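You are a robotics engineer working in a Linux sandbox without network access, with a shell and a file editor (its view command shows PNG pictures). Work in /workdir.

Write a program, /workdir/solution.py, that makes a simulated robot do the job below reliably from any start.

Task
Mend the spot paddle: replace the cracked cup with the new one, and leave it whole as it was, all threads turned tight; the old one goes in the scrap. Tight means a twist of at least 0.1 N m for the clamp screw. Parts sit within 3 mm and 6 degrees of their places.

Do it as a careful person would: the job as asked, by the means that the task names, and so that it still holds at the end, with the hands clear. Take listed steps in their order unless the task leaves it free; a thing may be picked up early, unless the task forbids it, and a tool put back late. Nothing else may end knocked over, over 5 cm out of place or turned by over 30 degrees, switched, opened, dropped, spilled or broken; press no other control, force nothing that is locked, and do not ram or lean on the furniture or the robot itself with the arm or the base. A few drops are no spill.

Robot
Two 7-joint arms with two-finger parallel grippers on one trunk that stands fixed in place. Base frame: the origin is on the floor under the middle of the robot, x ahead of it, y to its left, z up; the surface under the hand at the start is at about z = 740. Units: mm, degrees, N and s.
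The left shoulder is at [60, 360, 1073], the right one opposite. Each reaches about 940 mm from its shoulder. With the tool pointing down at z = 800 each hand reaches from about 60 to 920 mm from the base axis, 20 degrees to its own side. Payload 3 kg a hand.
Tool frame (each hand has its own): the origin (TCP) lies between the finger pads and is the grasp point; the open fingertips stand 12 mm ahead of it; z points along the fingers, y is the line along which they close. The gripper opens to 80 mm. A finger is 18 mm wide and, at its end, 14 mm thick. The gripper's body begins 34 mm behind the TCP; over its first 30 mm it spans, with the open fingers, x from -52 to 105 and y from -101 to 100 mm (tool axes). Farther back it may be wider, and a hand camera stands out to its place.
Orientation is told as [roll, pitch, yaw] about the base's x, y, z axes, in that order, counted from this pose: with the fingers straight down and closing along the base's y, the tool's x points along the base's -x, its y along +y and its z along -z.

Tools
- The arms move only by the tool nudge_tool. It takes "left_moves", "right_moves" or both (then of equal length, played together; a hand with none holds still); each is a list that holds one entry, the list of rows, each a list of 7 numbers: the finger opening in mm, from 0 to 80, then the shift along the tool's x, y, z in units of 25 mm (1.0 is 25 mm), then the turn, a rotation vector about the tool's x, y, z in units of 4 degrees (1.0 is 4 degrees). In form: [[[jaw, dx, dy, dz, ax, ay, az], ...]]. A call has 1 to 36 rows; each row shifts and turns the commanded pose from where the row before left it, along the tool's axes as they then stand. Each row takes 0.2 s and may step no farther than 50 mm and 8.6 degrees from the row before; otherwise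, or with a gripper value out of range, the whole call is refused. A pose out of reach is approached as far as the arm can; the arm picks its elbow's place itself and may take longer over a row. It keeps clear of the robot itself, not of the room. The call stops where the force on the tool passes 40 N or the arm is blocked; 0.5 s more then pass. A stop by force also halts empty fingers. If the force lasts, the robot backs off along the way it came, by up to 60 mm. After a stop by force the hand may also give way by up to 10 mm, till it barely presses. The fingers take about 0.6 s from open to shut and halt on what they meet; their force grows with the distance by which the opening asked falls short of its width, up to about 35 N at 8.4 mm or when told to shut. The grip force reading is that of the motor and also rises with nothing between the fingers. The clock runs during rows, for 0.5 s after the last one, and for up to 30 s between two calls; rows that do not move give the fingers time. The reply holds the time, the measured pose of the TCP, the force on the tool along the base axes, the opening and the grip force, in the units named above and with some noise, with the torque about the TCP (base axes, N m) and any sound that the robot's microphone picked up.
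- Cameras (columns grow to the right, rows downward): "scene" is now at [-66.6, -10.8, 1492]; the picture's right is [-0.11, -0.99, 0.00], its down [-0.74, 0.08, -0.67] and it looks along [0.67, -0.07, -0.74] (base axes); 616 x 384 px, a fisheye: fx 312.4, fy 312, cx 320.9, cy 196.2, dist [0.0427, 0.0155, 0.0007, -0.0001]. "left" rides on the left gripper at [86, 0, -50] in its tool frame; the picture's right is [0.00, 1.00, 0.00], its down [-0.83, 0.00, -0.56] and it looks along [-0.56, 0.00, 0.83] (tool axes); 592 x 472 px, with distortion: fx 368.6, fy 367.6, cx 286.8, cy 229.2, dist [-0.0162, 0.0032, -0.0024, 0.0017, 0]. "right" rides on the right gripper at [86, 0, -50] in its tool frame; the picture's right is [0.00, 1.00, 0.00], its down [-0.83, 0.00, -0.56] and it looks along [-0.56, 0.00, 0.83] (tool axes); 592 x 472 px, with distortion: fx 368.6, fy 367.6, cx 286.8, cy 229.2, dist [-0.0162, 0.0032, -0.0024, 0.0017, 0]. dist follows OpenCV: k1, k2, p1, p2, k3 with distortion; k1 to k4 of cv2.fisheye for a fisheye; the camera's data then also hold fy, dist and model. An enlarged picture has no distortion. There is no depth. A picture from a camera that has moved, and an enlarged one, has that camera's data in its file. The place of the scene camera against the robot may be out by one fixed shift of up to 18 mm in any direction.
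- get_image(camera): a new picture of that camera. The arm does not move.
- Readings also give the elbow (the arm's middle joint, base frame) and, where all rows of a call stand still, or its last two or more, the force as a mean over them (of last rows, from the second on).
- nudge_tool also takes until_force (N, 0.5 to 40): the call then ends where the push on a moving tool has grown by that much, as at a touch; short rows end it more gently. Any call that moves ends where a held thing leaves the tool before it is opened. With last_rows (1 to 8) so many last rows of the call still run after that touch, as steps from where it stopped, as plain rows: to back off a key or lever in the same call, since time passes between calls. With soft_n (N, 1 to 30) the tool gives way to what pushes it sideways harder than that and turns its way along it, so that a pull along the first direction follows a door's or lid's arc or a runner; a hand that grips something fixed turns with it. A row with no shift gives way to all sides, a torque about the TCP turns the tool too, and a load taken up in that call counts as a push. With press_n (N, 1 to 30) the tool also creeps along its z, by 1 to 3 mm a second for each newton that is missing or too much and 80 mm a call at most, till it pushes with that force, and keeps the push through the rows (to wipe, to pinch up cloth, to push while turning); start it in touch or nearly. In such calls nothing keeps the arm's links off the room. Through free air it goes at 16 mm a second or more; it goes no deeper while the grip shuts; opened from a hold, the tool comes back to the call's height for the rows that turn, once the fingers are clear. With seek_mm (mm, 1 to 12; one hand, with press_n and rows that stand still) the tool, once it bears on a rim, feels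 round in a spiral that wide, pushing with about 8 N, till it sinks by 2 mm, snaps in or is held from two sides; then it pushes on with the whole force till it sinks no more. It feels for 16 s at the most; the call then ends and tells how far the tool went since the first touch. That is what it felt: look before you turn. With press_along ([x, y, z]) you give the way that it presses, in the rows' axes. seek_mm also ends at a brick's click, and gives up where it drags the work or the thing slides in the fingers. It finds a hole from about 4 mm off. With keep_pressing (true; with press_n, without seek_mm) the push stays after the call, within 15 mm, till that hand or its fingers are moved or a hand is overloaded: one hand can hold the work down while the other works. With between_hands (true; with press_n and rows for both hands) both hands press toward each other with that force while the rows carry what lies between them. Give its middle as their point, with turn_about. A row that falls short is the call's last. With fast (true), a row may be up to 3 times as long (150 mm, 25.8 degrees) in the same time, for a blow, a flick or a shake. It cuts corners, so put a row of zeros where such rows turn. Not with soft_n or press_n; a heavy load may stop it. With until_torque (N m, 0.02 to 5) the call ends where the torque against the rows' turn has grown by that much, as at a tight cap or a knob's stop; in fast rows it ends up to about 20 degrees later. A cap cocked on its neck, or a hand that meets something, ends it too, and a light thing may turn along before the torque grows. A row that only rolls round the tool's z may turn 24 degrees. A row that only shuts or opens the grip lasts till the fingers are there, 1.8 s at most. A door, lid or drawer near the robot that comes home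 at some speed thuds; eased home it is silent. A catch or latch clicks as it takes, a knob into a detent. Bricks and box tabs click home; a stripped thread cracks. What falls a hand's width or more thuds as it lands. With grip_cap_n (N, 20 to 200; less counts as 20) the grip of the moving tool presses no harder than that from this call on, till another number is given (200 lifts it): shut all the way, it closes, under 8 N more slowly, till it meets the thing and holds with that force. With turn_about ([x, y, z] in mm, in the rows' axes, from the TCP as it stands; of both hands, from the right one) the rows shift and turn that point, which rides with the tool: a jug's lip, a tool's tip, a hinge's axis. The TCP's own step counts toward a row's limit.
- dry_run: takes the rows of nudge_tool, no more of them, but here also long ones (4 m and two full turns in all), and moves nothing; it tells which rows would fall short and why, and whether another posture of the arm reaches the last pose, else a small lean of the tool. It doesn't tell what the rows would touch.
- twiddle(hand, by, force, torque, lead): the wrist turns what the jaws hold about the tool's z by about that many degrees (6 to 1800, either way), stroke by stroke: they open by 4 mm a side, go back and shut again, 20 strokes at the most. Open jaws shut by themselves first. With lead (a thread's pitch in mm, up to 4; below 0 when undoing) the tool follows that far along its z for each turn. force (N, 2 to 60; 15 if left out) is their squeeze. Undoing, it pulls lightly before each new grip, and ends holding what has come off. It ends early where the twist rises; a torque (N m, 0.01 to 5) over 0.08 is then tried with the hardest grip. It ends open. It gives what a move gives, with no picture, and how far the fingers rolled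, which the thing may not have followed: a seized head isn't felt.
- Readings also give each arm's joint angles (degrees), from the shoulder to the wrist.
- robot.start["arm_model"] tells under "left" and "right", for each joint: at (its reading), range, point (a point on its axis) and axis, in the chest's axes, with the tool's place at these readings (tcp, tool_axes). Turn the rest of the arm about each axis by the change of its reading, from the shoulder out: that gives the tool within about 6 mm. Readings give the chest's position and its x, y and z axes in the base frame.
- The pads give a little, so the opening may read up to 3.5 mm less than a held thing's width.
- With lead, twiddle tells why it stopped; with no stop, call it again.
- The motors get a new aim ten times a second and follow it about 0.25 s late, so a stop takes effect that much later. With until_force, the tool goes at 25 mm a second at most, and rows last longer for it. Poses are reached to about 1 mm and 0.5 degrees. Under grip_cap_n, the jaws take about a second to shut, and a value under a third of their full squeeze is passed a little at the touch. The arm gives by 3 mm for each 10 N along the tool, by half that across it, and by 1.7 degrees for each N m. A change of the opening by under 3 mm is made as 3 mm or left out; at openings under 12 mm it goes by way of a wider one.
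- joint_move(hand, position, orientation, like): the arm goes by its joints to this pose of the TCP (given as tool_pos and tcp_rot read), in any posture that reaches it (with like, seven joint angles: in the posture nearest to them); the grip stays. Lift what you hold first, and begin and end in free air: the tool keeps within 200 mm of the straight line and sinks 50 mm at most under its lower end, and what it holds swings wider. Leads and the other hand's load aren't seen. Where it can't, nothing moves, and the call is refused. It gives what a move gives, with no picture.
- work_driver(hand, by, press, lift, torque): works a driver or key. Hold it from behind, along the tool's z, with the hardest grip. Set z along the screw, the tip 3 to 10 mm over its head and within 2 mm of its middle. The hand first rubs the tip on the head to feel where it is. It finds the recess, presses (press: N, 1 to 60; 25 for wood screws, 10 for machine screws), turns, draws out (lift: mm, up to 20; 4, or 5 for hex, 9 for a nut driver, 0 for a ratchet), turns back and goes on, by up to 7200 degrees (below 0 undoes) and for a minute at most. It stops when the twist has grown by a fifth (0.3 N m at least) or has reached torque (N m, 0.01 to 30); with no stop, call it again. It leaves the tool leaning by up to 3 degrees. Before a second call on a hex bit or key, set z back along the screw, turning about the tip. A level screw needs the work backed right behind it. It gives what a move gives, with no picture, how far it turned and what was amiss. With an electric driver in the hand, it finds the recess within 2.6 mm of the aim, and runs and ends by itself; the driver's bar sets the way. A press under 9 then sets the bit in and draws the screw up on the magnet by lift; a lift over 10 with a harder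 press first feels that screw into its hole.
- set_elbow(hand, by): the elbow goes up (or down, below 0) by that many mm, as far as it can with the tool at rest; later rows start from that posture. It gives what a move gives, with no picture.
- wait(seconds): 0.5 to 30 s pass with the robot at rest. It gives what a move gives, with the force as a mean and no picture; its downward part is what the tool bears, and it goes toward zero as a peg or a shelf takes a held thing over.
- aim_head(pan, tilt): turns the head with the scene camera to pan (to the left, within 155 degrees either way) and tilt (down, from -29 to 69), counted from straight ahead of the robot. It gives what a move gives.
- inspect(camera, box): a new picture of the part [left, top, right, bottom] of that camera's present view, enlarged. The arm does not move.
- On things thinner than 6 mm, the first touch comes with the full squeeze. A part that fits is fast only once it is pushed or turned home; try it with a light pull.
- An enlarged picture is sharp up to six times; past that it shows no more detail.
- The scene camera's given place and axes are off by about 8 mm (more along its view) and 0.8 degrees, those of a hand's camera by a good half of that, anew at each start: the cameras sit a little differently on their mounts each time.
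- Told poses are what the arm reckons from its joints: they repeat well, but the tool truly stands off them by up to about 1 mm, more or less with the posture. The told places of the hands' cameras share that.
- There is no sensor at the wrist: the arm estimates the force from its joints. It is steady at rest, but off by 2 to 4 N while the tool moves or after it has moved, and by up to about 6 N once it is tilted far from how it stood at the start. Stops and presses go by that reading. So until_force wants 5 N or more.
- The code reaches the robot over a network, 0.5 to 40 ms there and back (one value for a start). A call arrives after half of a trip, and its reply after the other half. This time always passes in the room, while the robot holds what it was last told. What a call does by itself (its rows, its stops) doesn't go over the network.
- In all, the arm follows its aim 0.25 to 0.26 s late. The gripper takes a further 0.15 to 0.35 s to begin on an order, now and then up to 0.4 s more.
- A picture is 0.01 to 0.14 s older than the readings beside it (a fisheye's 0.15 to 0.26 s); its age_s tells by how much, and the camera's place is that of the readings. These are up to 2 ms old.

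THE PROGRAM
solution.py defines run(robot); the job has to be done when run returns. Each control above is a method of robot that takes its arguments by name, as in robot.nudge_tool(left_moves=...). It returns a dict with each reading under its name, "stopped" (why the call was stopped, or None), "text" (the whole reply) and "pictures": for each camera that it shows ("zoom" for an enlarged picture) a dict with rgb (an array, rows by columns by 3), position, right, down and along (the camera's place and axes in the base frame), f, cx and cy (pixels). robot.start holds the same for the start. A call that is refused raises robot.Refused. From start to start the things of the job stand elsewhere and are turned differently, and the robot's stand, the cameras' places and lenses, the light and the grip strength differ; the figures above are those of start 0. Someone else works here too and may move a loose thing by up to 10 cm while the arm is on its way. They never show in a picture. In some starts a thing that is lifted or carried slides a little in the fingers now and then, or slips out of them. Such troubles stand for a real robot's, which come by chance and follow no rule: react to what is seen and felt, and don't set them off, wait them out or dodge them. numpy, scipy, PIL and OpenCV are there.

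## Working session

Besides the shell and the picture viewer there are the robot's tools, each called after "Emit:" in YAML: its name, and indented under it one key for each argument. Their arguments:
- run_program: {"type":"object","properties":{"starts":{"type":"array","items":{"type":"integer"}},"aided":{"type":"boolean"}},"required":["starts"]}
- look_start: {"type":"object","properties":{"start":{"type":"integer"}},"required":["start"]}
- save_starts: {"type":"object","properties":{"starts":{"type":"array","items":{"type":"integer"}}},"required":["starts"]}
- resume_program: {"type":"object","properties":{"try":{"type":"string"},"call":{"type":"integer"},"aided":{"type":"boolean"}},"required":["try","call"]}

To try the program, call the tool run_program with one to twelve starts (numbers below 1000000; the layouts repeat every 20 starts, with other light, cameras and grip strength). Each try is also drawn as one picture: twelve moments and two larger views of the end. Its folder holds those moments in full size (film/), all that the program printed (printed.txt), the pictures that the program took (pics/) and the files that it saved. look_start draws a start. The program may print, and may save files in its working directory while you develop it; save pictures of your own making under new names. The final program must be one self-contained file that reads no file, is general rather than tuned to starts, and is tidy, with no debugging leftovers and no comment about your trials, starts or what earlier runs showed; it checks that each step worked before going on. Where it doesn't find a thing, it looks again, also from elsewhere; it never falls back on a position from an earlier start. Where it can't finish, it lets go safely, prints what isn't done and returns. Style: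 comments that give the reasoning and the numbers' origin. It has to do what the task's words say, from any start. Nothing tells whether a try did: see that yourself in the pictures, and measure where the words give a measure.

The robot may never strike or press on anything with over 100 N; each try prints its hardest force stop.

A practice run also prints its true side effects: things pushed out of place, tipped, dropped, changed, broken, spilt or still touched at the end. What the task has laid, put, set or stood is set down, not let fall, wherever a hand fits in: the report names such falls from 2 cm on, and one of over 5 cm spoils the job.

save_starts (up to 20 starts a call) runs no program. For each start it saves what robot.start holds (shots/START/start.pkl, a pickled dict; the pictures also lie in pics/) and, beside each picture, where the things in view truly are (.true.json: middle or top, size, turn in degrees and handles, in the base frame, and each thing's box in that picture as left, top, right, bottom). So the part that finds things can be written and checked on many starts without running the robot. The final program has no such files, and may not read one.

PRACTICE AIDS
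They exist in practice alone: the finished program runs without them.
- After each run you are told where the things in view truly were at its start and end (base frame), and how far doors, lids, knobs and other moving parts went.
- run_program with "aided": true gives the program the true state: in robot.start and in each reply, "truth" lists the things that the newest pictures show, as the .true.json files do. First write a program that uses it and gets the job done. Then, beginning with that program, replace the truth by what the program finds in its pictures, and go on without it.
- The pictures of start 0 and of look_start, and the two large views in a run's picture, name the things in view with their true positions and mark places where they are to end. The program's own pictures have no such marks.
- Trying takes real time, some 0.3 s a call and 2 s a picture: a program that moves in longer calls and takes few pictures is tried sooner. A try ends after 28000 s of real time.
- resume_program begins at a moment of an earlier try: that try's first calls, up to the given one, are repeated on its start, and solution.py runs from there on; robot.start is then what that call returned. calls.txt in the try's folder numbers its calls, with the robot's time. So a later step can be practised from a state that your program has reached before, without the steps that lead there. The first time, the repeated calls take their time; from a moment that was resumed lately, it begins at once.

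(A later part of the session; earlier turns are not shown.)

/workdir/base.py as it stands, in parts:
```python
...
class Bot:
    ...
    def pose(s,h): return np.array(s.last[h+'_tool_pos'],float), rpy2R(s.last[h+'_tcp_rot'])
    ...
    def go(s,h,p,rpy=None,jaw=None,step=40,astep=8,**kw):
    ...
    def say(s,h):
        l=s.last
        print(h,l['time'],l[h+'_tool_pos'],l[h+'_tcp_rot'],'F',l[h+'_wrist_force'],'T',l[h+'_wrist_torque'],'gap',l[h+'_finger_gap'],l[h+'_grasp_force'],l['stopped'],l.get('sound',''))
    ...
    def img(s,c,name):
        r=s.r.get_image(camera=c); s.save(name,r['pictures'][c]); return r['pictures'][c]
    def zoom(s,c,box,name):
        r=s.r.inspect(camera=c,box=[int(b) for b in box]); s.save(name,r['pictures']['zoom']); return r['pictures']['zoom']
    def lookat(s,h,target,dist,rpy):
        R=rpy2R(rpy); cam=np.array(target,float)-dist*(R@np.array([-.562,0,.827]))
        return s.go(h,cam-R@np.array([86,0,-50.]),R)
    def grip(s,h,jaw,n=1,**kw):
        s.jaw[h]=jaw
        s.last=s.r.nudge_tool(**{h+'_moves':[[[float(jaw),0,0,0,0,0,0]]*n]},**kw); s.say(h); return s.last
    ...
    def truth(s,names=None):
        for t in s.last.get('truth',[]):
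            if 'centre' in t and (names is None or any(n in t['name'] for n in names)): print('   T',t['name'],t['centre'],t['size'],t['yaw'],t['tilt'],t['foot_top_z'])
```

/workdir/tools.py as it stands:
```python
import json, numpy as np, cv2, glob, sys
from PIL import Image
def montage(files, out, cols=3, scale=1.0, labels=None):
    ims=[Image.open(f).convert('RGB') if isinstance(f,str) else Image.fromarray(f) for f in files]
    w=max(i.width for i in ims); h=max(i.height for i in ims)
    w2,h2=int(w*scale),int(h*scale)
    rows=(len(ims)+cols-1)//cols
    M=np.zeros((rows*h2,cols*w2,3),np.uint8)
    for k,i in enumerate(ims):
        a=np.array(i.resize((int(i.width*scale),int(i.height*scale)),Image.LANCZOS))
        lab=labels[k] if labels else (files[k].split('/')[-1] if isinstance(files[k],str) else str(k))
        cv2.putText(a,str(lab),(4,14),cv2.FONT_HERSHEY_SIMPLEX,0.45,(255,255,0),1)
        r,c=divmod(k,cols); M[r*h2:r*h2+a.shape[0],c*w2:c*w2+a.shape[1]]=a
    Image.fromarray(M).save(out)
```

Emit:
run_program:
  starts: [0]
  aided: true

```text
start 0: the program ran to its end; ended at 44 s after 38 calls; force stops 0; side effects: none; picture: runs/003_start0/film.png
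truly, at the start (base frame, mm): new cup middle [595.0, 250.0, 765.0], turned -90.0 degrees; clamp bar middle [455.0, 50.0, 801.0], turned -90.0 degrees; screw cover middle [455.0, 50.0, 813.0], turned -90.0 degrees; cracked cup middle [414.0, 50.0, 783.0], turned -90.0 degrees; scrap top [575.0, -90.0, 752.0], turned -90.0 degrees; red scrap tray middle [575.0, -90.0, 760.0], turned -90.0 degrees; cross screwdriver middle [435.0, -208.0, 763.0], turned 0.0 degrees; spot paddle leaflet middle [786.0, 60.0, 873.0], turned -86.0 degrees; spot paddle board middle [485.0, 50.0, 756.0], turned -90.0 degrees; paddle carrier middle [427.0, 50.0, 780.0], turned -90.0 degrees; grey sorting bin middle [950.0, -345.0, 767.0], turned -90.0 degrees
truly, at the end (base frame, mm): new cup middle [595.0, 250.0, 765.0], turned -90.0 degrees; rubber pad strip middle [455.0, 50.0, 794.0], turned -90.0 degrees; clamp bar middle [455.0, 50.0, 801.0], turned -90.0 degrees; clamp screw middle [455.0, 86.0, 796.0], turned -90.0 degrees; clamp screw middle [455.0, 14.0, 796.0], turned -90.0 degrees; screw cover middle [483.0, 239.0, 762.0], turned -90.0 degrees; cracked cup middle [415.0, 50.0, 783.0], turned -90.0 degrees; scrap top [575.0, -90.0, 752.0], turned -90.0 degrees; spot paddle board middle [485.0, 50.0, 756.0], turned -90.0 degrees; paddle carrier middle [427.0, 50.0, 780.0], turned -90.0 degrees; red scrap tray middle [575.0, -90.0, 760.0], turned -90.0 degrees; spot paddle leaflet middle [786.0, 60.0, 873.0], turned -86.0 degrees; cross screwdriver middle [435.0, -208.0, 763.0], turned 0.0 degrees
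 [180.0, -240.0]
chest position: [0.1, -0.1, 1073.0]
chest axes: [[1.0, 0.0, 0.0], [0.0, 1.0, 0.0], [0.0, 0.0, 1.0]]
head pan, tilt: [-6.3, 47.9]
stopped in row 10 (left hand): the force on the tool changed by as much as was asked; the commanded pose now lies on the row's line, as far along as the tool got
left 28.0 [483.3, 240.0, 769.5] [0.0, 0.0, -89.6] F [0.6, -0.7, -0.1] T [-0.04, -0.1, -0.01] gap 40.3 0.1 None 
left 29.1 [482.8, 240.1, 868.8] [0.0, 0.0, -89.6] F [0.9, -0.1, -1.1] T [0.15, 0.08, -0.08] gap 40.3 0.0 None 
   T clamp bar [455.0, 50.0, 801.0] [100.0, 22.0, 9.0] -90.0 0 [797.0, 806.0]
   T clamp screw [455.0, 86.0, 796.0] [11.0, 11.0, 27.0] -90.0 0 [783.0, 810.0]
   T clamp screw [455.0, 14.0, 796.0] [11.0, 11.0, 27.0] -90.0 0 [783.0, 810.0]
   T screw cover [483.0, 239.0, 762.0] [100.0, 22.0, 12.0] -90.0 0 [756.0, 768.0]
   T cross screwdriver [435.0, -208.0, 763.0] [204.0, 34.0, 31.0] 0.0 0 [748.0, 779.0]
left 32.3 [450.7, 400.2, 1056.5] [-0.1, 0.2, 0.0] F [1.5, 0.2, 0.0] T [0.18, 0.31, -0.14] gap 40.3 0.1 None 
right 35.0 [444.7, 50.8, 895.6] [-0.4, 0.0, -0.2] F [-0.8, -0.9, 1.1] T [0.07, -0.01, -0.11] gap 80.0 0.0 None 
right 37.1 [498.4, 49.9, 885.5] [0.6, 34.0, 0.8] F [-2.3, 1.3, -4.4] T [0.04, 0.2, 0.08] gap 80.0 0.0 None 
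   T new cup [595.0, 250.0, 765.0] [100.0, 105.0, 34.0] -90.0 0 [748.0, 782.0]
   T rubber pad strip [455.0, 50.0, 794.0] [100.0, 22.0, 5.0] -90.0 0 [792.0, 797.0]
   T clamp bar [455.0, 50.0, 801.0] [100.0, 22.0, 9.0] -90.0 0 [797.0, 806.0]
   T clamp screw [455.0, 86.0, 796.0] [11.0, 11.0, 27.0] -90.0 0 [783.0, 810.0]
   T clamp screw [455.0, 14.0, 796.0] [11.0, 11.0, 27.0] -90.0 0 [783.0, 810.0]
   T screw cover [483.0, 239.0, 762.0] [100.0, 22.0, 12.0] -90.0 0 [756.0, 768.0]
   T cracked cup [415.0, 50.0, 783.0] [100.0, 105.0, 34.0] -90.0 0 [766.0, 800.0]
   T paddle carrier [427.0, 50.0, 780.0] [140.0, 150.0, 63.0] -90.0 0 [748.0, 811.0]
   T spot paddle board [485.0, 50.0, 756.0] [580.0, 340.0, 33.0] -90.0 0 [740.0, 773.0]
   T red scrap tray [575.0, -90.0, 760.0] [140.0, 140.0, 25.0] -90.0 0 [748.0, 773.0]
   T spot paddle leaflet [786.0, 60.0, 873.0] [420.0, 193.0, 265.0] -86.0 0 [740.0, 1005.0]
   T cross screwdriver [435.0, -208.0, 763.0] [204.0, 34.0, 31.0] 0.0 0 [748.0, 779.0]
right 40.6 [454.6, -22.9, 898.5] [-0.1, -24.8, 89.9] F [0.6, 1.6, -1.9] T [-0.06, 0.16, -0.03] gap 80.0 0.1 None 
right 44.0 [527.3, 49.6, 898.4] [-0.3, -25.3, 179.8] F [-1.9, 1.1, -3.2] T [-0.02, -0.07, 0.02] gap 80.0 0.1 None
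```

```bash
cd /workdir; head -30 runs/003_start0/printed.txt | cut -c1-200; cat > v.py <<'EOF'
import sys
from tools import *
d=sorted(glob.glob('runs/*'))[-1]+'/' if sys.argv[1]=='-' else glob.glob('runs/'+sys.argv[1]+'*')[0]+'/'
n=sys.argv[2:]
montage([np.array(Image.open(d+f'{k}.png').convert('RGB').rotate(180)) for k in n],'tmp/m.png',min(3,len(n)) if len(n)!=4 else 2,1.0,n)
EOF
python3 v.py - p1z p2z p3z p4z a3 a4z
```

```text
right 1.8 [448.8, -350.3, 1048.9] [0.1, -0.2, 0.0] F [-0.3, 0.8, -0.9] T [-0.18, 0.05, -0.1] gap 80.0 0.0 None 
left 4.7 [454.3, 49.1, 900.9] [0.4, 0.0, -90.1] F [0.6, 2.1, 0.9] T [-0.08, -0.08, 0.11] gap 40.1 0.1 None 
left 6.6 [455.8, 50.1, 819.7] [-0.3, 0.0, -89.8] F [-0.2, -0.6, 0.1] T [0.11, -0.23, 0.1] gap 40.1 0.1 None 
left 8.0 [455.3, 51.3, 819.9] [-0.3, 0.0, -89.9] F [-3.5, -0.6, 0.6] T [0.21, -0.3, 0.1] gap 21.3 34.9 None 
left 8.9 [455.3, 51.3, 820.0] [-0.3, 0.0, -89.9] F [-0.1, -1.8, -5.0] T [0.21, -0.31, 0.09] gap 21.3 34.4 None 
left 9.7 [455.3, 51.3, 820.0] [-0.3, 0.0, -89.9] F [1.1, -2.7, -10.9] T [0.18, -0.35, 0.09] gap 21.3 35.0 None 
left 10.4 [455.6, 51.1, 823.2] [-0.2, 0.0, -89.9] F [-0.9, 1.5, -1.1] T [0.2, -0.06, 0.06] gap 21.3 34.7 None 
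left 11.1 [455.7, 51.2, 828.2] [-0.3, 0.0, -89.8] F [2.2, 0.9, -0.8] T [-0.04, 0.12, 0.14] gap 21.3 35.7 None 
left 11.9 [455.9, 51.4, 829.9] [-0.3, 0.0, -89.8] F [1.5, -0.1, -0.6] T [0.07, 0.13, 0.09] gap 21.3 34.8 None 
left 12.6 [455.6, 51.3, 832.6] [-0.3, 0.0, -89.8] F [0.2, 0.5, -0.9] T [0.08, 0.0, 0.06] gap 21.3 35.3 None 
left 13.9 [454.9, 49.9, 859.7] [0.2, 0.0, -90.3] F [-1.3, -0.3, 1.1] T [0.24, -0.25, -0.03] gap 21.3 34.9 None 
   T clamp bar [455.0, 50.0, 801.0] [100.0, 22.0, 9.0] -90.0 0 [797.0, 806.0]
   T screw cover [455.0, 48.0, 852.0] [100.0, 22.0, 12.0] -90.0 0 [846.0, 858.0]
   T cross screwdriver [435.0, -208.0, 763.0] [204.0, 34.0, 31.0] 0.0 0 [748.0, 779.0]
right 17.4 [455.3, -63.5, 906.9] [0.0, -40.3, 90.0] F [-1.3, 1.1, -0.3] T [0.08, -0.12, -0.16] gap 80.0 0.0 None 
right 20.9 [449.8, -349.9, 1051.9] [-0.2, -0.1, -0.3] F [-0.3, 0.5, -1.7] T [-0.09, 0.14, -0.06] gap 80.0 0.1 None 
left 22.5 [483.2, 239.7, 860.2] [0.0, 0.0, -90.1] F [0.6, -1.5, 0.6] T [0.29, -0.1, -0.04] gap 21.3 35.7 None 
left 24.2 [483.2, 239.7, 785.7] [0.1, 0.0, -90.1] F [-0.2, -0.5, -0.4] T [-0.08, -0.17, -0.02] gap 21.3 34.3 None 
left 26.8 [483.3, 240.0, 769.6] [0.0, 0.0, -89.6] F [0.5, -0.5, 0.2] T [-0.04, -0.1, -0.01] gap 21.3 34.4 stopped in row 10 (left hand): the force on the tool changed by as much as was asked; the comm
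time: 26.8
left_tool_pos: [483.3, 240.0, 769.6]
left_tcp_rot: [0.0, 0.0, -89.6]
left_wrist_force: [0.5, -0.5, 0.2]
left_wrist_torque: [-0.04, -0.1, -0.01]
left_finger_gap: 21.3
left_grasp_force: 34.4
left_joint angles: [8.2, 22.0, 5.6, 146.4, -10.3, 11.9, -66.2]
left_elbow: [250.8, 323.9, 1335.3]
right_tool_pos: [449.7, -349.8, 1051.9]
right_tcp_rot: [-0.3, -0.1, -0.1]
```

View /workdir/tmp/m.png

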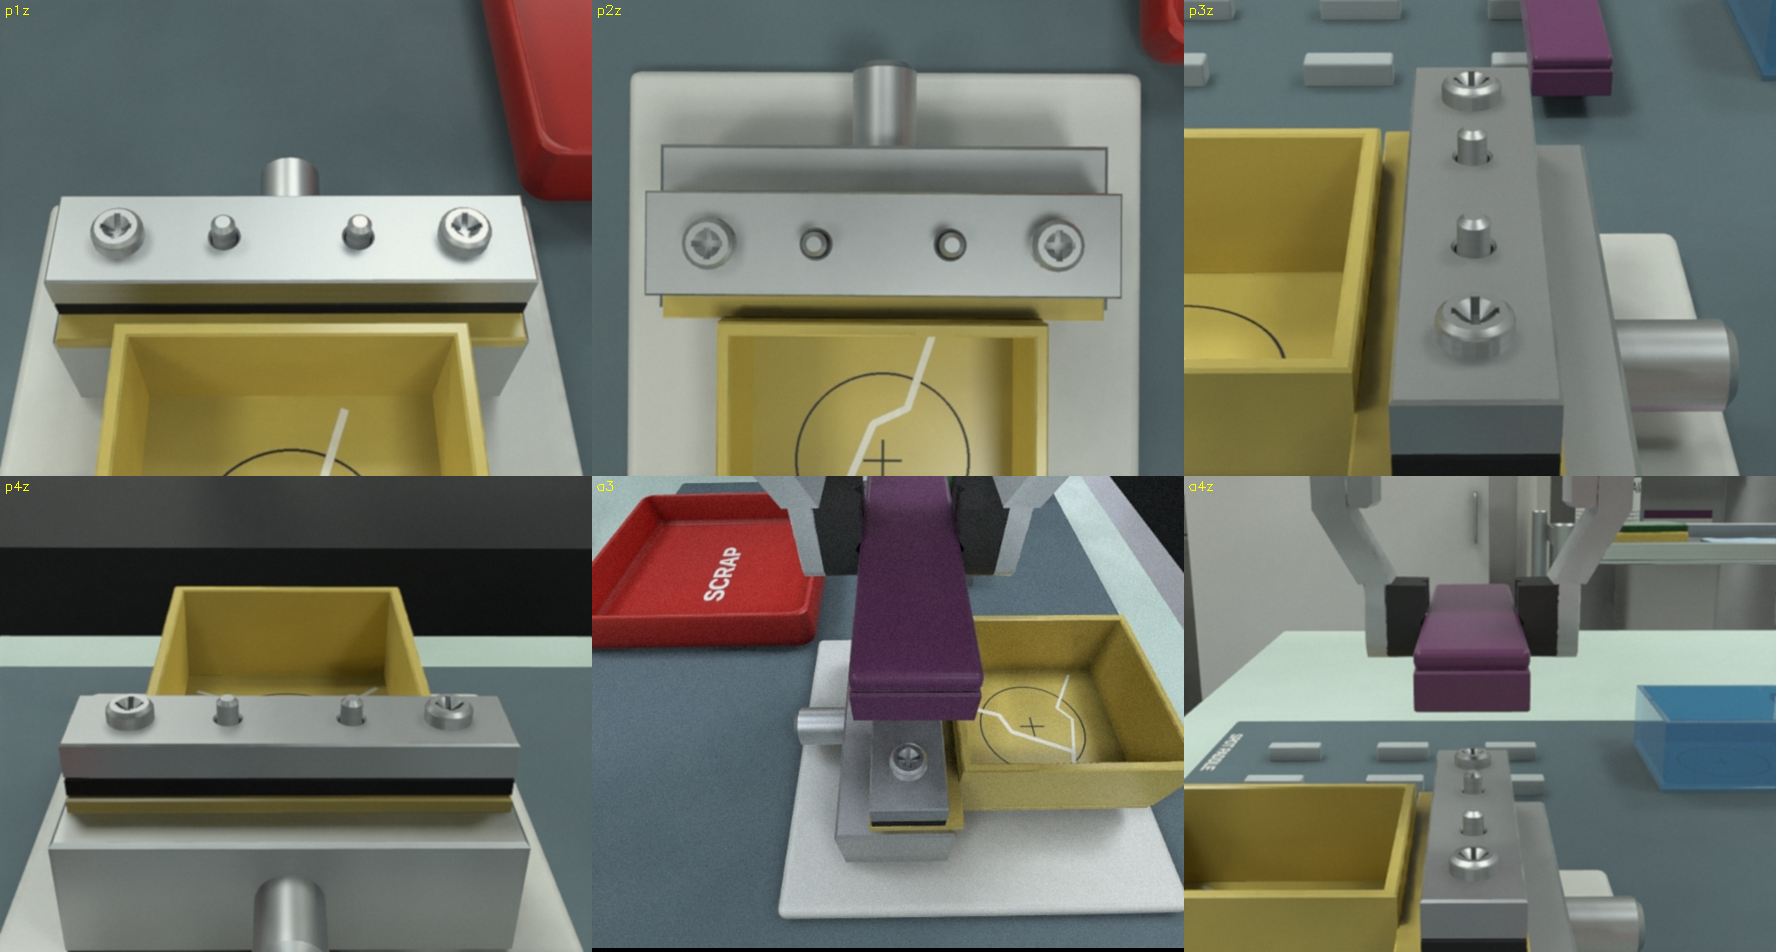

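```bash
cd /workdir; tail -5 runs/003_start0/calls.txt; cat > ex.py <<'EOF'
def run(robot):
    b=Bot(robot)
    b.go('right',[455,14,870],[0,0,90],jaw=22)
    b.go('right',[455,14,830],[0,0,90],step=10)
    b.go('right',[455,14,830],[0,0,90])
    b.img('right','a0')
    b.go('right',[455,14,819],[0,0,90],step=3)
    b.go('right',[455,14,818.6],[0,0,90],step=3)
    b.img('right','a1')
    b.lookat('left',[455,14,810],230,[0,-30,-70]); b.zoom('left',[220,170,360,290],'b0')
    b.grip('right',0)
    b.zoom('left',[220,170,360,290],'b1')
    b.img('right','a2')
    for i in range(6):
        p,R=b.pose('right')
        b.last=robot.nudge_tool(right_moves=[[[0,0,0,0,0,0,-1.5],[0,0,0,0,0,0,0]]]); b.say('right')
        b.zoom('left',[220,170,360,290],'c%d'%i); b.truth(['clamp screw'])
    b.grip('right',22)
    b.go('right',[455,14,818.6],[0,0,90])
    b.last=robot.twiddle(hand='right',by=-180,force=35,lead=-0.8); print(b.last['text'])
    b.zoom('left',[220,170,360,290],'b2'); b.truth(['clamp screw'])
EOF
cat base.py ex.py > solution.py
```

```text
34 40.7 s get_image
35 40.9 s inspect
36 44.0 s nudge_tool
37 44.0 s get_image
38 44.2 s inspect
```

Emit:
resume_program:
  try: "003_start0"
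  call: 38
  aided: true

```text
start 0: the program ran to its end; ended at 91 s after 28 calls; force stops 0; side effects: spotp carrier is still touched; spotp screw1 is still touched; picture: runs/004_start0/film.png
truly, at the start (base frame, mm): new cup middle [595.0, 250.0, 765.0], turned -90.0 degrees; clamp bar middle [455.0, 50.0, 801.0], turned -90.0 degrees; screw cover middle [455.0, 50.0, 813.0], turned -90.0 degrees; cracked cup middle [414.0, 50.0, 783.0], turned -90.0 degrees; scrap top [575.0, -90.0, 752.0], turned -90.0 degrees; red scrap tray middle [575.0, -90.0, 760.0], turned -90.0 degrees; cross screwdriver middle [435.0, -208.0, 763.0], turned 0.0 degrees; spot paddle leaflet middle [786.0, 60.0, 873.0], turned -86.0 degrees; spot paddle board middle [485.0, 50.0, 756.0], turned -90.0 degrees; paddle carrier middle [427.0, 50.0, 780.0], turned -90.0 degrees; grey sorting bin middle [950.0, -345.0, 767.0], turned -90.0 degrees
truly, at the end (base frame, mm): new cup middle [594.0, 250.0, 765.0], turned -90.0 degrees; rubber pad strip middle [453.0, 51.0, 794.0], turned -83.0 degrees; clamp bar middle [453.0, 51.0, 801.0], turned -83.0 degrees; clamp screw middle [448.0, 87.0, 796.0], turned -83.0 degrees; clamp screw middle [457.0, 16.0, 797.0], turned 88.0 degrees; screw cover middle [483.0, 239.0, 762.0], turned -90.0 degrees; cracked cup middle [413.0, 46.0, 783.0], turned -83.0 degrees; scrap top [575.0, -90.0, 752.0], turned -90.0 degrees; paddle carrier middle [425.0, 48.0, 780.0], turned -83.0 degrees; spot paddle board middle [485.0, 50.0, 756.0], turned -90.0 degrees; red scrap tray middle [575.0, -90.0, 760.0], turned -90.0 degrees; cross screwdriver middle [435.0, -208.0, 763.0], turned 0.0 degrees; spot paddle leaflet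 middle [786.0, 60.0, 873.0], turned -86.0 degrees
.0, 11.0, 27.0] -90.0 0 [783.0, 810.0]
   T clamp screw [455.0, 14.0, 796.0] [11.0, 11.0, 27.0] -90.0 0 [783.0, 810.0]
right 59.0 [455.3, 13.5, 819.5] [0.1, -0.3, 108.2] F [-1.5, -0.8, 2.7] T [-0.01, -0.03, -0.04] gap 8.9 35.1 None 
   T clamp screw [455.0, 86.0, 796.0] [11.0, 11.0, 27.0] -90.0 0 [783.0, 810.0]
   T clamp screw [455.0, 14.0, 796.0] [11.0, 11.0, 27.0] -90.0 0 [783.0, 810.0]
right 60.1 [455.4, 13.6, 819.4] [0.1, -0.3, 114.0] F [-1.1, -0.7, 2.3] T [0.12, 0.02, -0.08] gap 8.9 35.0 None 
   T clamp screw [455.0, 86.0, 796.0] [11.0, 11.0, 27.0] -90.0 0 [783.0, 810.0]
   T clamp screw [455.0, 14.0, 796.0] [11.0, 11.0, 27.0] -90.0 0 [783.0, 810.0]
right 61.3 [455.5, 13.6, 819.5] [0.1, -0.3, 120.1] F [0.4, 0.0, 1.3] T [-0.15, 0.0, -0.06] gap 8.9 35.2 None 
   T clamp screw [455.0, 86.0, 796.0] [11.0, 11.0, 27.0] -90.0 0 [783.0, 810.0]
   T clamp screw [455.0, 14.0, 796.0] [11.0, 11.0, 27.0] -85.0 0 [783.0, 810.0]
right 62.4 [455.6, 13.7, 819.5] [0.1, -0.3, 126.2] F [-1.4, 0.6, 2.5] T [-0.07, 0.03, -0.1] gap 8.9 34.5 None 
   T clamp screw [455.0, 86.0, 796.0] [11.0, 11.0, 27.0] -90.0 0 [783.0, 810.0]
   T clamp screw [455.0, 14.0, 796.0] [11.0, 11.0, 27.0] -79.0 0 [783.0, 810.0]
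right 63.8 [455.6, 13.6, 818.3] [0.1, -0.3, 126.2] F [-0.3, 0.1, 0.1] T [-0.01, 0.14, 0.02] gap 21.9 0.0 None 
right 65.4 [455.0, 14.3, 819.0] [0.0, -0.1, 89.9] F [-0.3, 0.0, 0.0] T [0.03, -0.02, -0.09] gap 21.9 0.0 None 
time: 90.8
left_tool_pos: [419.8, 114.7, 910.0]
left_tcp_rot: [0.3, -30.1, -70.0]
left_wrist_force: [2.2, 0.8, 2.0]
left_mean force: [2.06, 0.84, 2.35]
left_wrist_torque: [-0.14, -0.1, -0.12]
left_finger_gap: 40.3
left_grasp_force: 0.0
left_joint angles: [46.2, -4.4, -8.1, 154.9, 77.7, 14.9, -105.8]
left_elbow: [108.0, 326.9, 1394.1]
right_tool_pos: [460.5, 13.0, 820.0]
right_tcp_rot: [-0.1, -0.5, -154.3]
right_wrist_force: [0.0, -2.8, -1.4]
right_mean force: [0.94, -2.01, -0.72]
right_wrist_torque: [-0.02, 0.07, -1.28]
right_finger_gap: 16.1
right_grasp_force: 0.2
right_joint angles: [-4.8, 35.8, 46.0, 124.4, -43.0, 37.7, -133.9]
right_elbow: [294.9, -320.0, 1296.1]
chest position: [0.1, -0.2, 1073.0]
chest axes: [[1.0, 0.0, 0.0], [0.0, 1.0, 0.0001], [0.0, -0.0001, 1.0]]
head pan, tilt: [-6.3, 47.9]
fingers rolled: -139.0
strokes: 4
stopped: it turns too hard, or the strokes slip, at about 1.16 N m
   T clamp screw [448.0, 87.0, 796.0] [11.0, 11.0, 27.0] -83.0 0 [783.0, 810.0]
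   T clamp screw [457.0, 16.0, 797.0] [11.0, 11.0, 27.0] 88.0 0 [783.0, 810.0]
```

```bash
cd /workdir; head -22 runs/004_start0/printed.txt | cut -c1-200; cat runs/004_start0/calls.txt | tail -30; python3 v.py - a1 a2 b0 b1 c5 b2
```

```text
right 47.1 [455.9, 13.6, 869.8] [-0.3, -0.1, 90.1] F [-0.3, -0.2, -1.5] T [0.05, 0.13, -0.1] gap 22.0 0.0 None 
right 48.5 [454.1, 14.5, 829.9] [0.0, 0.5, 90.3] F [0.9, -0.2, -1.1] T [-0.01, 0.17, 0.03] gap 22.0 0.1 None 
right 49.2 [455.0, 14.1, 829.9] [-0.1, -0.1, 89.8] F [-0.3, 1.2, -0.5] T [-0.12, 0.02, 0.03] gap 22.0 0.0 None 
right 50.8 [454.9, 14.0, 819.4] [-0.1, 0.0, 89.8] F [0.3, -0.1, 1.9] T [-0.02, 0.18, 0.13] gap 22.0 0.0 None 
right 51.5 [454.9, 14.3, 818.5] [0.4, -0.1, 90.3] F [0.6, -0.6, 1.2] T [0.02, 0.2, -0.02] gap 22.0 0.1 None 
left 54.2 [419.8, 115.0, 909.8] [0.4, -30.1, -70.2] F [2.3, 0.6, 1.8] T [-0.05, -0.07, 0.07] gap 40.3 0.0 None 
right 55.4 [454.9, 14.2, 818.6] [0.4, -0.1, 90.3] F [-1.4, 0.5, -0.1] T [-0.06, 0.03, -0.08] gap 9.7 34.7 None 
right 56.7 [455.0, 13.8, 818.9] [0.4, -0.1, 96.0] F [-1.5, 0.1, 0.4] T [0.05, -0.02, -0.06] gap 9.1 34.9 None 
   T clamp screw [455.0, 86.0, 796.0] [11.0, 11.0, 27.0] -90.0 0 [783.0, 810.0]
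   T clamp screw [455.0, 14.0, 796.0] [11.0, 11.0, 27.0] -90.0 0 [783.0, 810.0]
right 57.9 [455.2, 13.6, 819.4] [0.3, 0.0, 102.2] F [0.3, 1.0, 0.2] T [-0.16, 0.08, 0.07] gap 9.1 35.3 None 
   T clamp screw [455.0, 86.0, 796.0] [11.0, 11.0, 27.0] -90.0 0 [783.0, 810.0]
   T clamp screw [455.0, 14.0, 796.0] [11.0, 11.0, 27.0] -90.0 0 [783.0, 810.0]
right 59.0 [455.3, 13.5, 819.5] [0.1, -0.3, 108.2] F [-1.5, -0.8, 2.7] T [-0.01, -0.03, -0.04] gap 8.9 35.1 None 
   T clamp screw [455.0, 86.0, 796.0] [11.0, 11.0, 27.0] -90.0 0 [783.0, 810.0]
   T clamp screw [455.0, 14.0, 796.0] [11.0, 11.0, 27.0] -90.0 0 [783.0, 810.0]
right 60.1 [455.4, 13.6, 819.4] [0.1, -0.3, 114.0] F [-1.1, -0.7, 2.3] T [0.12, 0.02, -0.08] gap 8.9 35.0 None 
   T clamp screw [455.0, 86.0, 796.0] [11.0, 11.0, 27.0] -90.0 0 [783.0, 810.0]
   T clamp screw [455.0, 14.0, 796.0] [11.0, 11.0, 27.0] -90.0 0 [783.0, 810.0]
right 61.3 [455.5, 13.6, 819.5] [0.1, -0.3, 120.1] F [0.4, 0.0, 1.3] T [-0.15, 0.0, -0.06] gap 8.9 35.2 None 
   T clamp screw [455.0, 86.0, 796.0] [11.0, 11.0, 27.0] -90.0 0 [783.0, 810.0]
   T clamp screw [455.0, 14.0, 796.0] [11.0, 11.0, 27.0] -85.0 0 [783.0, 810.0]
37 44.0 s get_image
38 44.2 s inspect
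39 47.1 s nudge_tool
40 48.5 s nudge_tool
41 49.2 s nudge_tool
42 49.2 s get_image
43 50.8 s nudge_tool
44 51.5 s nudge_tool
45 51.5 s get_image
46 54.2 s nudge_tool
47 54.3 s inspect
48 55.4 s nudge_tool
49 55.4 s inspect
50 55.6 s get_image
51 56.7 s nudge_tool
52 56.8 s inspect
53 57.9 s nudge_tool
54 57.9 s inspect
55 59.0 s nudge_tool
56 59.0 s inspect
57 60.1 s nudge_tool
58 60.2 s inspect
59 61.3 s nudge_tool
60 61.3 s inspect
61 62.4 s nudge_tool
62 62.5 s inspect
63 63.8 s nudge_tool
64 65.4 s nudge_tool
65 90.8 s twiddle
66 90.8 s inspect
```

View /workdir/tmp/m.png

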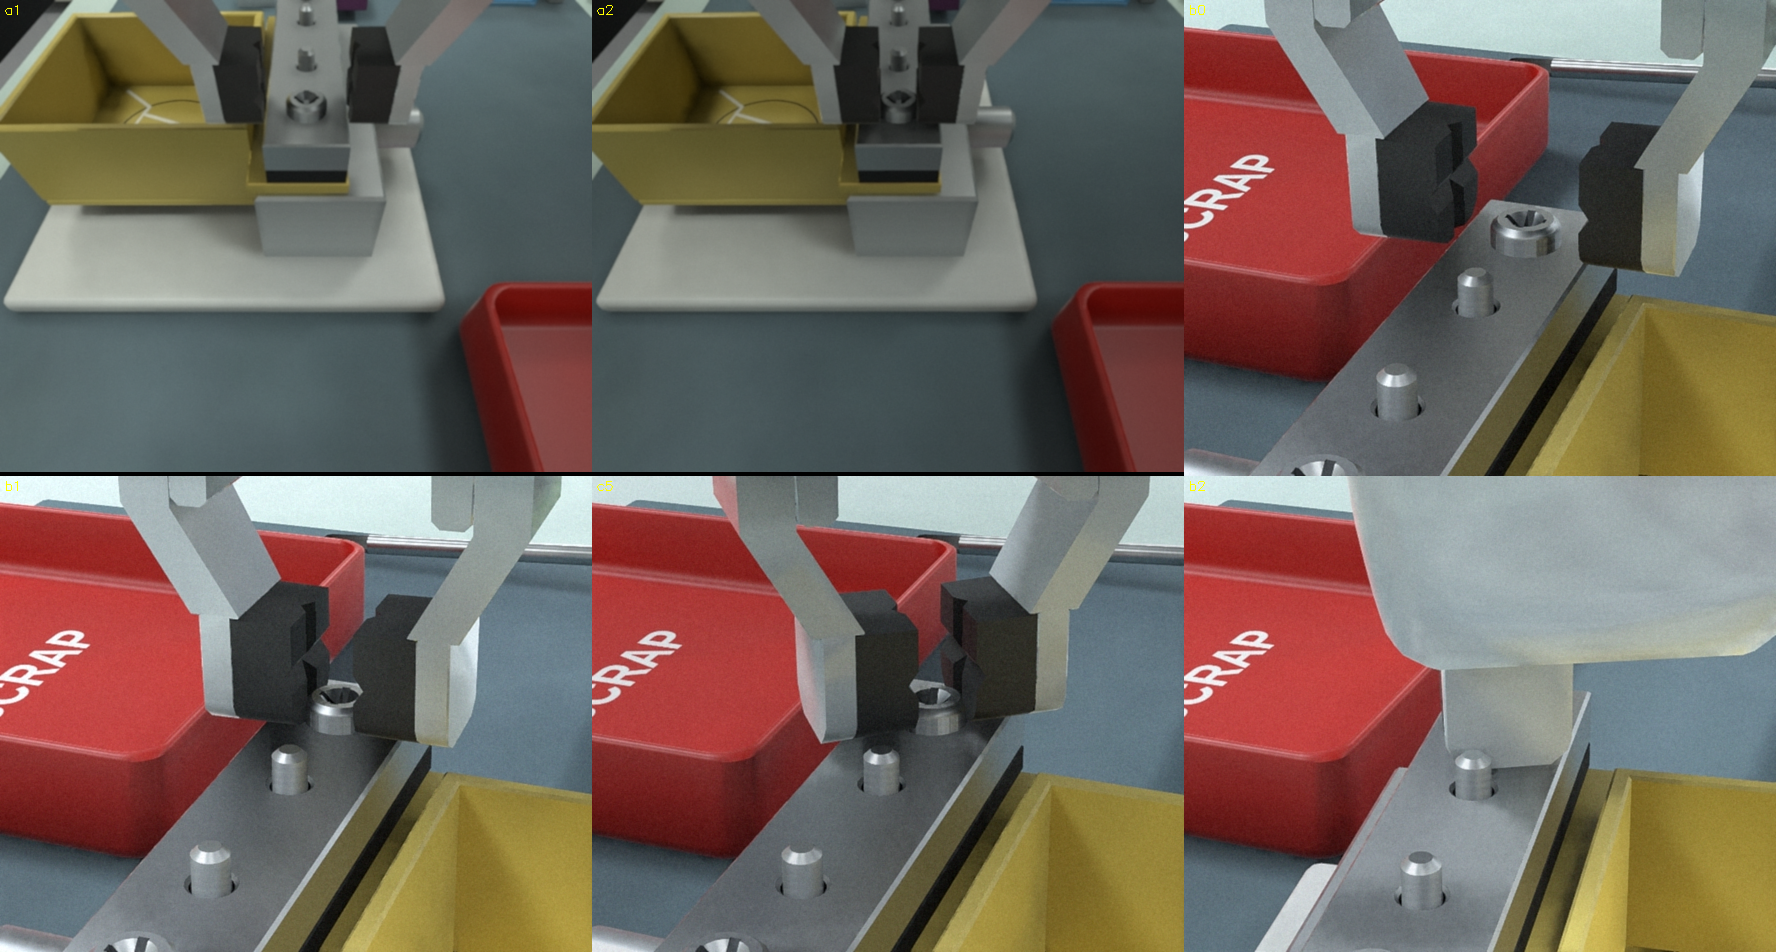

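```bash
cd /workdir; cat > base.py <<'EOF'
import numpy as np, cv2
from scipy.spatial.transform import Rotation as Rot
from PIL import Image
import pickle
R0=np.diag([-1.,1.,-1.])
def rpy2R(rpy): return Rot.from_euler('xyz',rpy,degrees=True).as_matrix()@R0
def R2rpy(R): return Rot.from_matrix(R@R0.T).as_euler('xyz',degrees=True)
class Bot:
    def __init__(s,robot):
        s.r=robot; s.last=robot.start
        if 'left_tool_pos' not in s.last: s.last=robot.wait(seconds=0.5)
        s.jaw={h:(s.last[h+'_finger_gap'] if s.last[h+'_grasp_force']<5 else 0) for h in('left','right')}
        s.cmd={h:s.pose(h) for h in('left','right')}; s.quiet=False; s.T=s.last.get('truth',[])
    def pose(s,h): return np.array(s.last[h+'_tool_pos'],float), rpy2R(s.last[h+'_tcp_rot'])
    def rows(s,h,p,R,jaw,step=40,astep=8):
        p0,Ra=s.cmd[h]
        rv=Rot.from_matrix(Ra.T@R).as_rotvec(degrees=True)
        n=int(max(1,np.ceil(np.linalg.norm(p-p0)/step),np.ceil(np.linalg.norm(rv)/astep)))
        out=[]; Rc=Ra
        for i in range(n):
            d=Rc.T@(p-p0)/n
            out.append([float(jaw),*map(float,d/25),*map(float,rv/n/4)])
            Rc=Rc@Rot.from_rotvec(rv/n,degrees=True).as_matrix()
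        return out
    def send(s,h,rows,**kw):
        while rows:
            part=rows[:36]; rows=rows[36:]
            s.last=s.r.nudge_tool(**{h+'_moves':[part]},**kw)
            p,R=s.cmd[h]
            for r in part:
                p=p+R@np.array(r[1:4])*25; R=R@Rot.from_rotvec(np.array(r[4:])*4,degrees=True).as_matrix()
            s.cmd[h]=(p,R); s.jaw[h]=part[-1][0]
            if s.last['stopped'] or 'press_n' in kw or 'soft_n' in kw:
                s.cmd[h]=s.pose(h)
                if s.last['stopped']: break
        s.say(h)
        return s.last
    def go(s,h,p,rpy=None,jaw=None,step=40,astep=8,**kw):
        R=s.cmd[h][1] if rpy is None else (rpy if np.shape(rpy)==(3,3) else rpy2R(rpy))
        if jaw is not None: s.jaw[h]=jaw
        return s.send(h,s.rows(h,np.array(p,float),R,s.jaw[h],step,astep),**kw)
    def fine(s,h,p,rpy,tol=0.25,n=4):
        R=rpy if np.shape(rpy)==(3,3) else rpy2R(rpy); p=np.array(p,float)
        for i in range(n):
            pm,Rm=s.pose(h); pc,Rc=s.cmd[h]
            if np.linalg.norm(pm-p)<tol and Rot.from_matrix(R@Rm.T).magnitude()<np.radians(.3): break
            s.go(h,pc+(p-pm),R@Rm.T@Rc)
    def say(s,h):
        if s.quiet: return
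        l=s.last; e=s.pose(h)[0]-s.cmd[h][0]
        print(h[0],l['time'],l[h+'_tool_pos'],l[h+'_tcp_rot'],'e',e.round(1),'F',l.get(h+'_mean force',l[h+'_wrist_force']),'T',l[h+'_wrist_torque'],'gap',l[h+'_finger_gap'],l[h+'_grasp_force'],(l['stopped'] or '')[:60],[(k,v) for k,v in l.items() if 'sound' in k or 'hear' in k] or '')
    def save(s,name,pic):
        Image.fromarray(np.asarray(pic['rgb'])).save(name+'.png')
        pickle.dump(pic,open(name+'.pkl','wb'))
    def img(s,c,name=None):
        r=s.r.get_image(camera=c); s.T=r.get('truth',[]); p=r['pictures'][c]
        p['tool']={h:s.pose(h) for h in('left','right')}; p['truth']=s.T; p['cam']=c
        if name: s.save(name,p)
        return p
    def zoom(s,c,box,name=None):
        r=s.r.inspect(camera=c,box=[int(b) for b in box]); s.T=r.get('truth',[]); p=r['pictures']['zoom']
        p['tool']={h:s.pose(h) for h in('left','right')}; p['truth']=s.T; p['cam']=c
        if name: s.save(name,p)
        return p
    def lookat(s,h,target,dist,rpy,**kw):
        R=rpy2R(rpy); cam=np.array(target,float)-dist*(R@np.array([-.562,0,.827]))
        return s.go(h,cam-R@np.array([86,0,-50.]),R,**kw)
    def grip(s,h,jaw,n=1,**kw): return s.send(h,[[float(jaw),0,0,0,0,0,0]]*n,**kw)
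    def rel(s,h,d,**kw):
        p,R=s.cmd[h]; return s.go(h,p+np.array(d,float),R,**kw)
    def wait(s,t,h='left'):
        s.last=s.r.wait(seconds=t); s.say(h); return s.last
    def truth(s,names=None):
        for t in s.last.get('truth',[]):
            if 'centre' in t and (names is None or any(n in t['name'] for n in names)): print('   T',t['name'],t['centre'],t['yaw'],t['tilt'],t['foot_top_z'])
    def find(s,name):
        return [t for t in s.last.get('truth',[]) if t['name']==name]
EOF
cat > ex.py <<'EOF'
def run(robot):
    b=Bot(robot)
    h='right'
    b.go(h,[455,14,830],[0,0,90],jaw=20)
    print('free air torque tests')
    for t in (0.03,0.05,0.08,0.12):
        b.send(h,[[20,0,0,0,0,0,2]]*5,until_torque=t)
        b.go(h,[455,14,830],[0,0,90])
    b.go(h,[455,14,818.6],[0,0,130],step=3); b.fine(h,[455,14,818.6],[0,0,130])
    print('tighten tests')
    for t in (0.05,0.08,0.12,0.16,0.2,0.25,0.3):
        b.grip(h,0)
        b.send(h,[[0,0,0,0,0,0,2]]*9,until_torque=t); b.truth(['clamp screw'])
        b.grip(h,20)
        b.go(h,[455,14,818.6],[0,0,130])
    print('undo')
    b.go(h,[455,14,818.6],[0,0,50])
    z=818.6
    for i in range(6):
        b.grip(h,0)
        b.send(h,[[0,0,0,-0.055/25,0,0,-5]]*4); b.truth(['clamp screw'])
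        b.grip(h,18)
        b.send(h,[[18,0,0,0,0,0,5]]*4)
    b.img(h,'a')
EOF
cat base.py ex.py > solution.py
```

```text
(no output)
```

Emit:
resume_program:
  try: "004_start0"
  call: 42
  aided: true

```text
start 0: the program ran to its end; ended at 134 s after 68 calls; force stops 0; side effects: none; picture: runs/005_start0/film.png
truly, at the start (base frame, mm): new cup middle [595.0, 250.0, 765.0], turned -90.0 degrees; clamp bar middle [455.0, 50.0, 801.0], turned -90.0 degrees; screw cover middle [455.0, 50.0, 813.0], turned -90.0 degrees; cracked cup middle [414.0, 50.0, 783.0], turned -90.0 degrees; scrap top [575.0, -90.0, 752.0], turned -90.0 degrees; red scrap tray middle [575.0, -90.0, 760.0], turned -90.0 degrees; cross screwdriver middle [435.0, -208.0, 763.0], turned 0.0 degrees; spot paddle leaflet middle [786.0, 60.0, 873.0], turned -86.0 degrees; spot paddle board middle [485.0, 50.0, 756.0], turned -90.0 degrees; paddle carrier middle [427.0, 50.0, 780.0], turned -90.0 degrees; grey sorting bin middle [950.0, -345.0, 767.0], turned -90.0 degrees
truly, at the end (base frame, mm): new cup middle [595.0, 250.0, 765.0], turned -90.0 degrees; rubber pad strip middle [455.0, 50.0, 794.0], turned -90.0 degrees; clamp bar middle [455.0, 50.0, 801.0], turned -90.0 degrees; clamp screw middle [455.0, 14.0, 798.0], turned 14.0 degrees; screw cover middle [483.0, 239.0, 762.0], turned -90.0 degrees; cracked cup middle [414.0, 50.0, 783.0], turned -90.0 degrees; paddle carrier middle [427.0, 50.0, 780.0], turned -90.0 degrees; spot paddle board middle [485.0, 50.0, 756.0], turned -90.0 degrees; red scrap tray middle [575.0, -90.0, 760.0], turned -90.0 degrees; cross screwdriver middle [435.0, -208.0, 763.0], turned 0.0 degrees; spot paddle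 leaflet middle [786.0, 60.0, 873.0], turned -86.0 degrees
6, 0.0] T [0.02, -0.2, -0.04] gap 17.5 0.1  
r 114.9 [454.7, 14.1, 819.5] [-0.2, 0.1, 50.3] e [-0.3  0.1  0.5] F [-1.44, 1.51, 0.4] T [-0.09, 0.02, -0.12] gap 9.3 35.3  
r 116.2 [454.6, 14.1, 819.8] [0.2, 0.1, 130.4] e [-0.4  0.1  0.5] F [0.2, 0.7, -1.0] T [-0.09, 0.12, 0.09] gap 9.3 35.9  
   T clamp screw [455.0, 86.0, 796.0] -90.0 0 [783.0, 810.0]
   T clamp screw [455.0, 14.0, 797.0] 133.0 0 [783.0, 810.0]
r 117.4 [455.6, 14.0, 819.7] [0.2, 0.1, 129.8] e [0.6 0.  0.4] F [-0.94, 0.09, -0.05] T [-0.06, 0.04, 0.02] gap 18.4 0.1  
r 118.7 [455.8, 13.9, 819.9] [0.2, -0.1, 49.8] e [ 0.8 -0.1  0.6] F [0.0, 0.9, -0.7] T [-0.19, 0.02, -0.03] gap 18.4 0.2  
r 119.9 [455.2, 14.4, 819.8] [0.2, -0.1, 50.0] e [0.2 0.4 0.5] F [-0.34, 2.17, -0.57] T [-0.2, 0.09, 0.11] gap 9.1 35.0  
r 121.2 [454.5, 14.2, 820.2] [0.1, 0.1, 130.4] e [-0.5  0.2  0.7] F [-2.9, 0.5, 0.3] T [0.06, 0.19, 0.08] gap 9.1 35.4  
   T clamp screw [455.0, 86.0, 796.0] -90.0 0 [783.0, 810.0]
   T clamp screw [455.0, 14.0, 797.0] -147.0 0 [784.0, 811.0]
r 122.5 [455.4, 14.3, 820.0] [0.1, 0.1, 129.9] e [0.4 0.3 0.5] F [-1.82, 0.34, -0.31] T [0.0, 0.1, 0.13] gap 18.1 0.1  
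r 123.9 [456.1, 13.4, 820.0] [0.1, -0.2, 49.7] e [ 1.1 -0.6  0.5] F [0.8, 1.1, -0.4] T [-0.15, 0.08, -0.05] gap 18.1 0.1  
r 125.0 [454.6, 13.6, 820.2] [0.1, -0.2, 49.8] e [-0.4 -0.4  0.7] F [-0.19, 0.87, 1.18] T [0.01, 0.14, 0.01] gap 8.9 34.8  
r 126.4 [454.9, 13.7, 820.4] [0.0, 0.1, 130.1] e [-0.1 -0.3  0.7] F [0.1, 1.7, 0.6] T [-0.11, -0.02, -0.11] gap 8.9 34.9  
   T clamp screw [455.0, 86.0, 796.0] -90.0 0 [783.0, 810.0]
   T clamp screw [455.0, 14.0, 797.0] -67.0 0 [784.0, 811.0]
r 127.9 [454.9, 13.7, 820.4] [0.0, 0.1, 130.1] e [-0.1 -0.3  0.7] F [-0.04, 1.39, 0.64] T [-0.06, -0.04, -0.11] gap 18.1 0.0  
r 129.3 [455.3, 14.2, 820.6] [-0.1, 0.1, 49.7] e [0.3 0.2 0.9] F [-1.4, 1.3, -1.1] T [-0.15, -0.09, -0.07] gap 18.1 0.1  
r 130.4 [455.0, 14.3, 820.5] [-0.1, 0.1, 49.8] e [0.  0.3 0.8] F [-0.95, 0.56, -0.98] T [-0.05, -0.12, -0.01] gap 9.1 34.8  
r 131.8 [454.5, 14.4, 820.8] [0.2, 0.1, 130.6] e [-0.5  0.4  0.9] F [-2.2, 0.2, 0.3] T [0.13, 0.25, -0.03] gap 9.1 34.7  
   T clamp screw [455.0, 86.0, 796.0] -90.0 0 [783.0, 810.0]
   T clamp screw [455.0, 14.0, 798.0] 14.0 0 [784.0, 811.0]
r 132.9 [455.5, 14.3, 820.8] [0.2, 0.1, 130.1] e [0.5 0.3 0.9] F [-1.17, 0.6, 0.16] T [0.04, -0.03, -0.09] gap 18.1 0.2  
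r 134.2 [455.4, 13.8, 820.7] [0.2, -0.1, 49.8] e [ 0.4 -0.2  0.8] F [-1.0, -0.3, -1.2] T [0.0, 0.08, -0.09] gap 18.1 0.1
```

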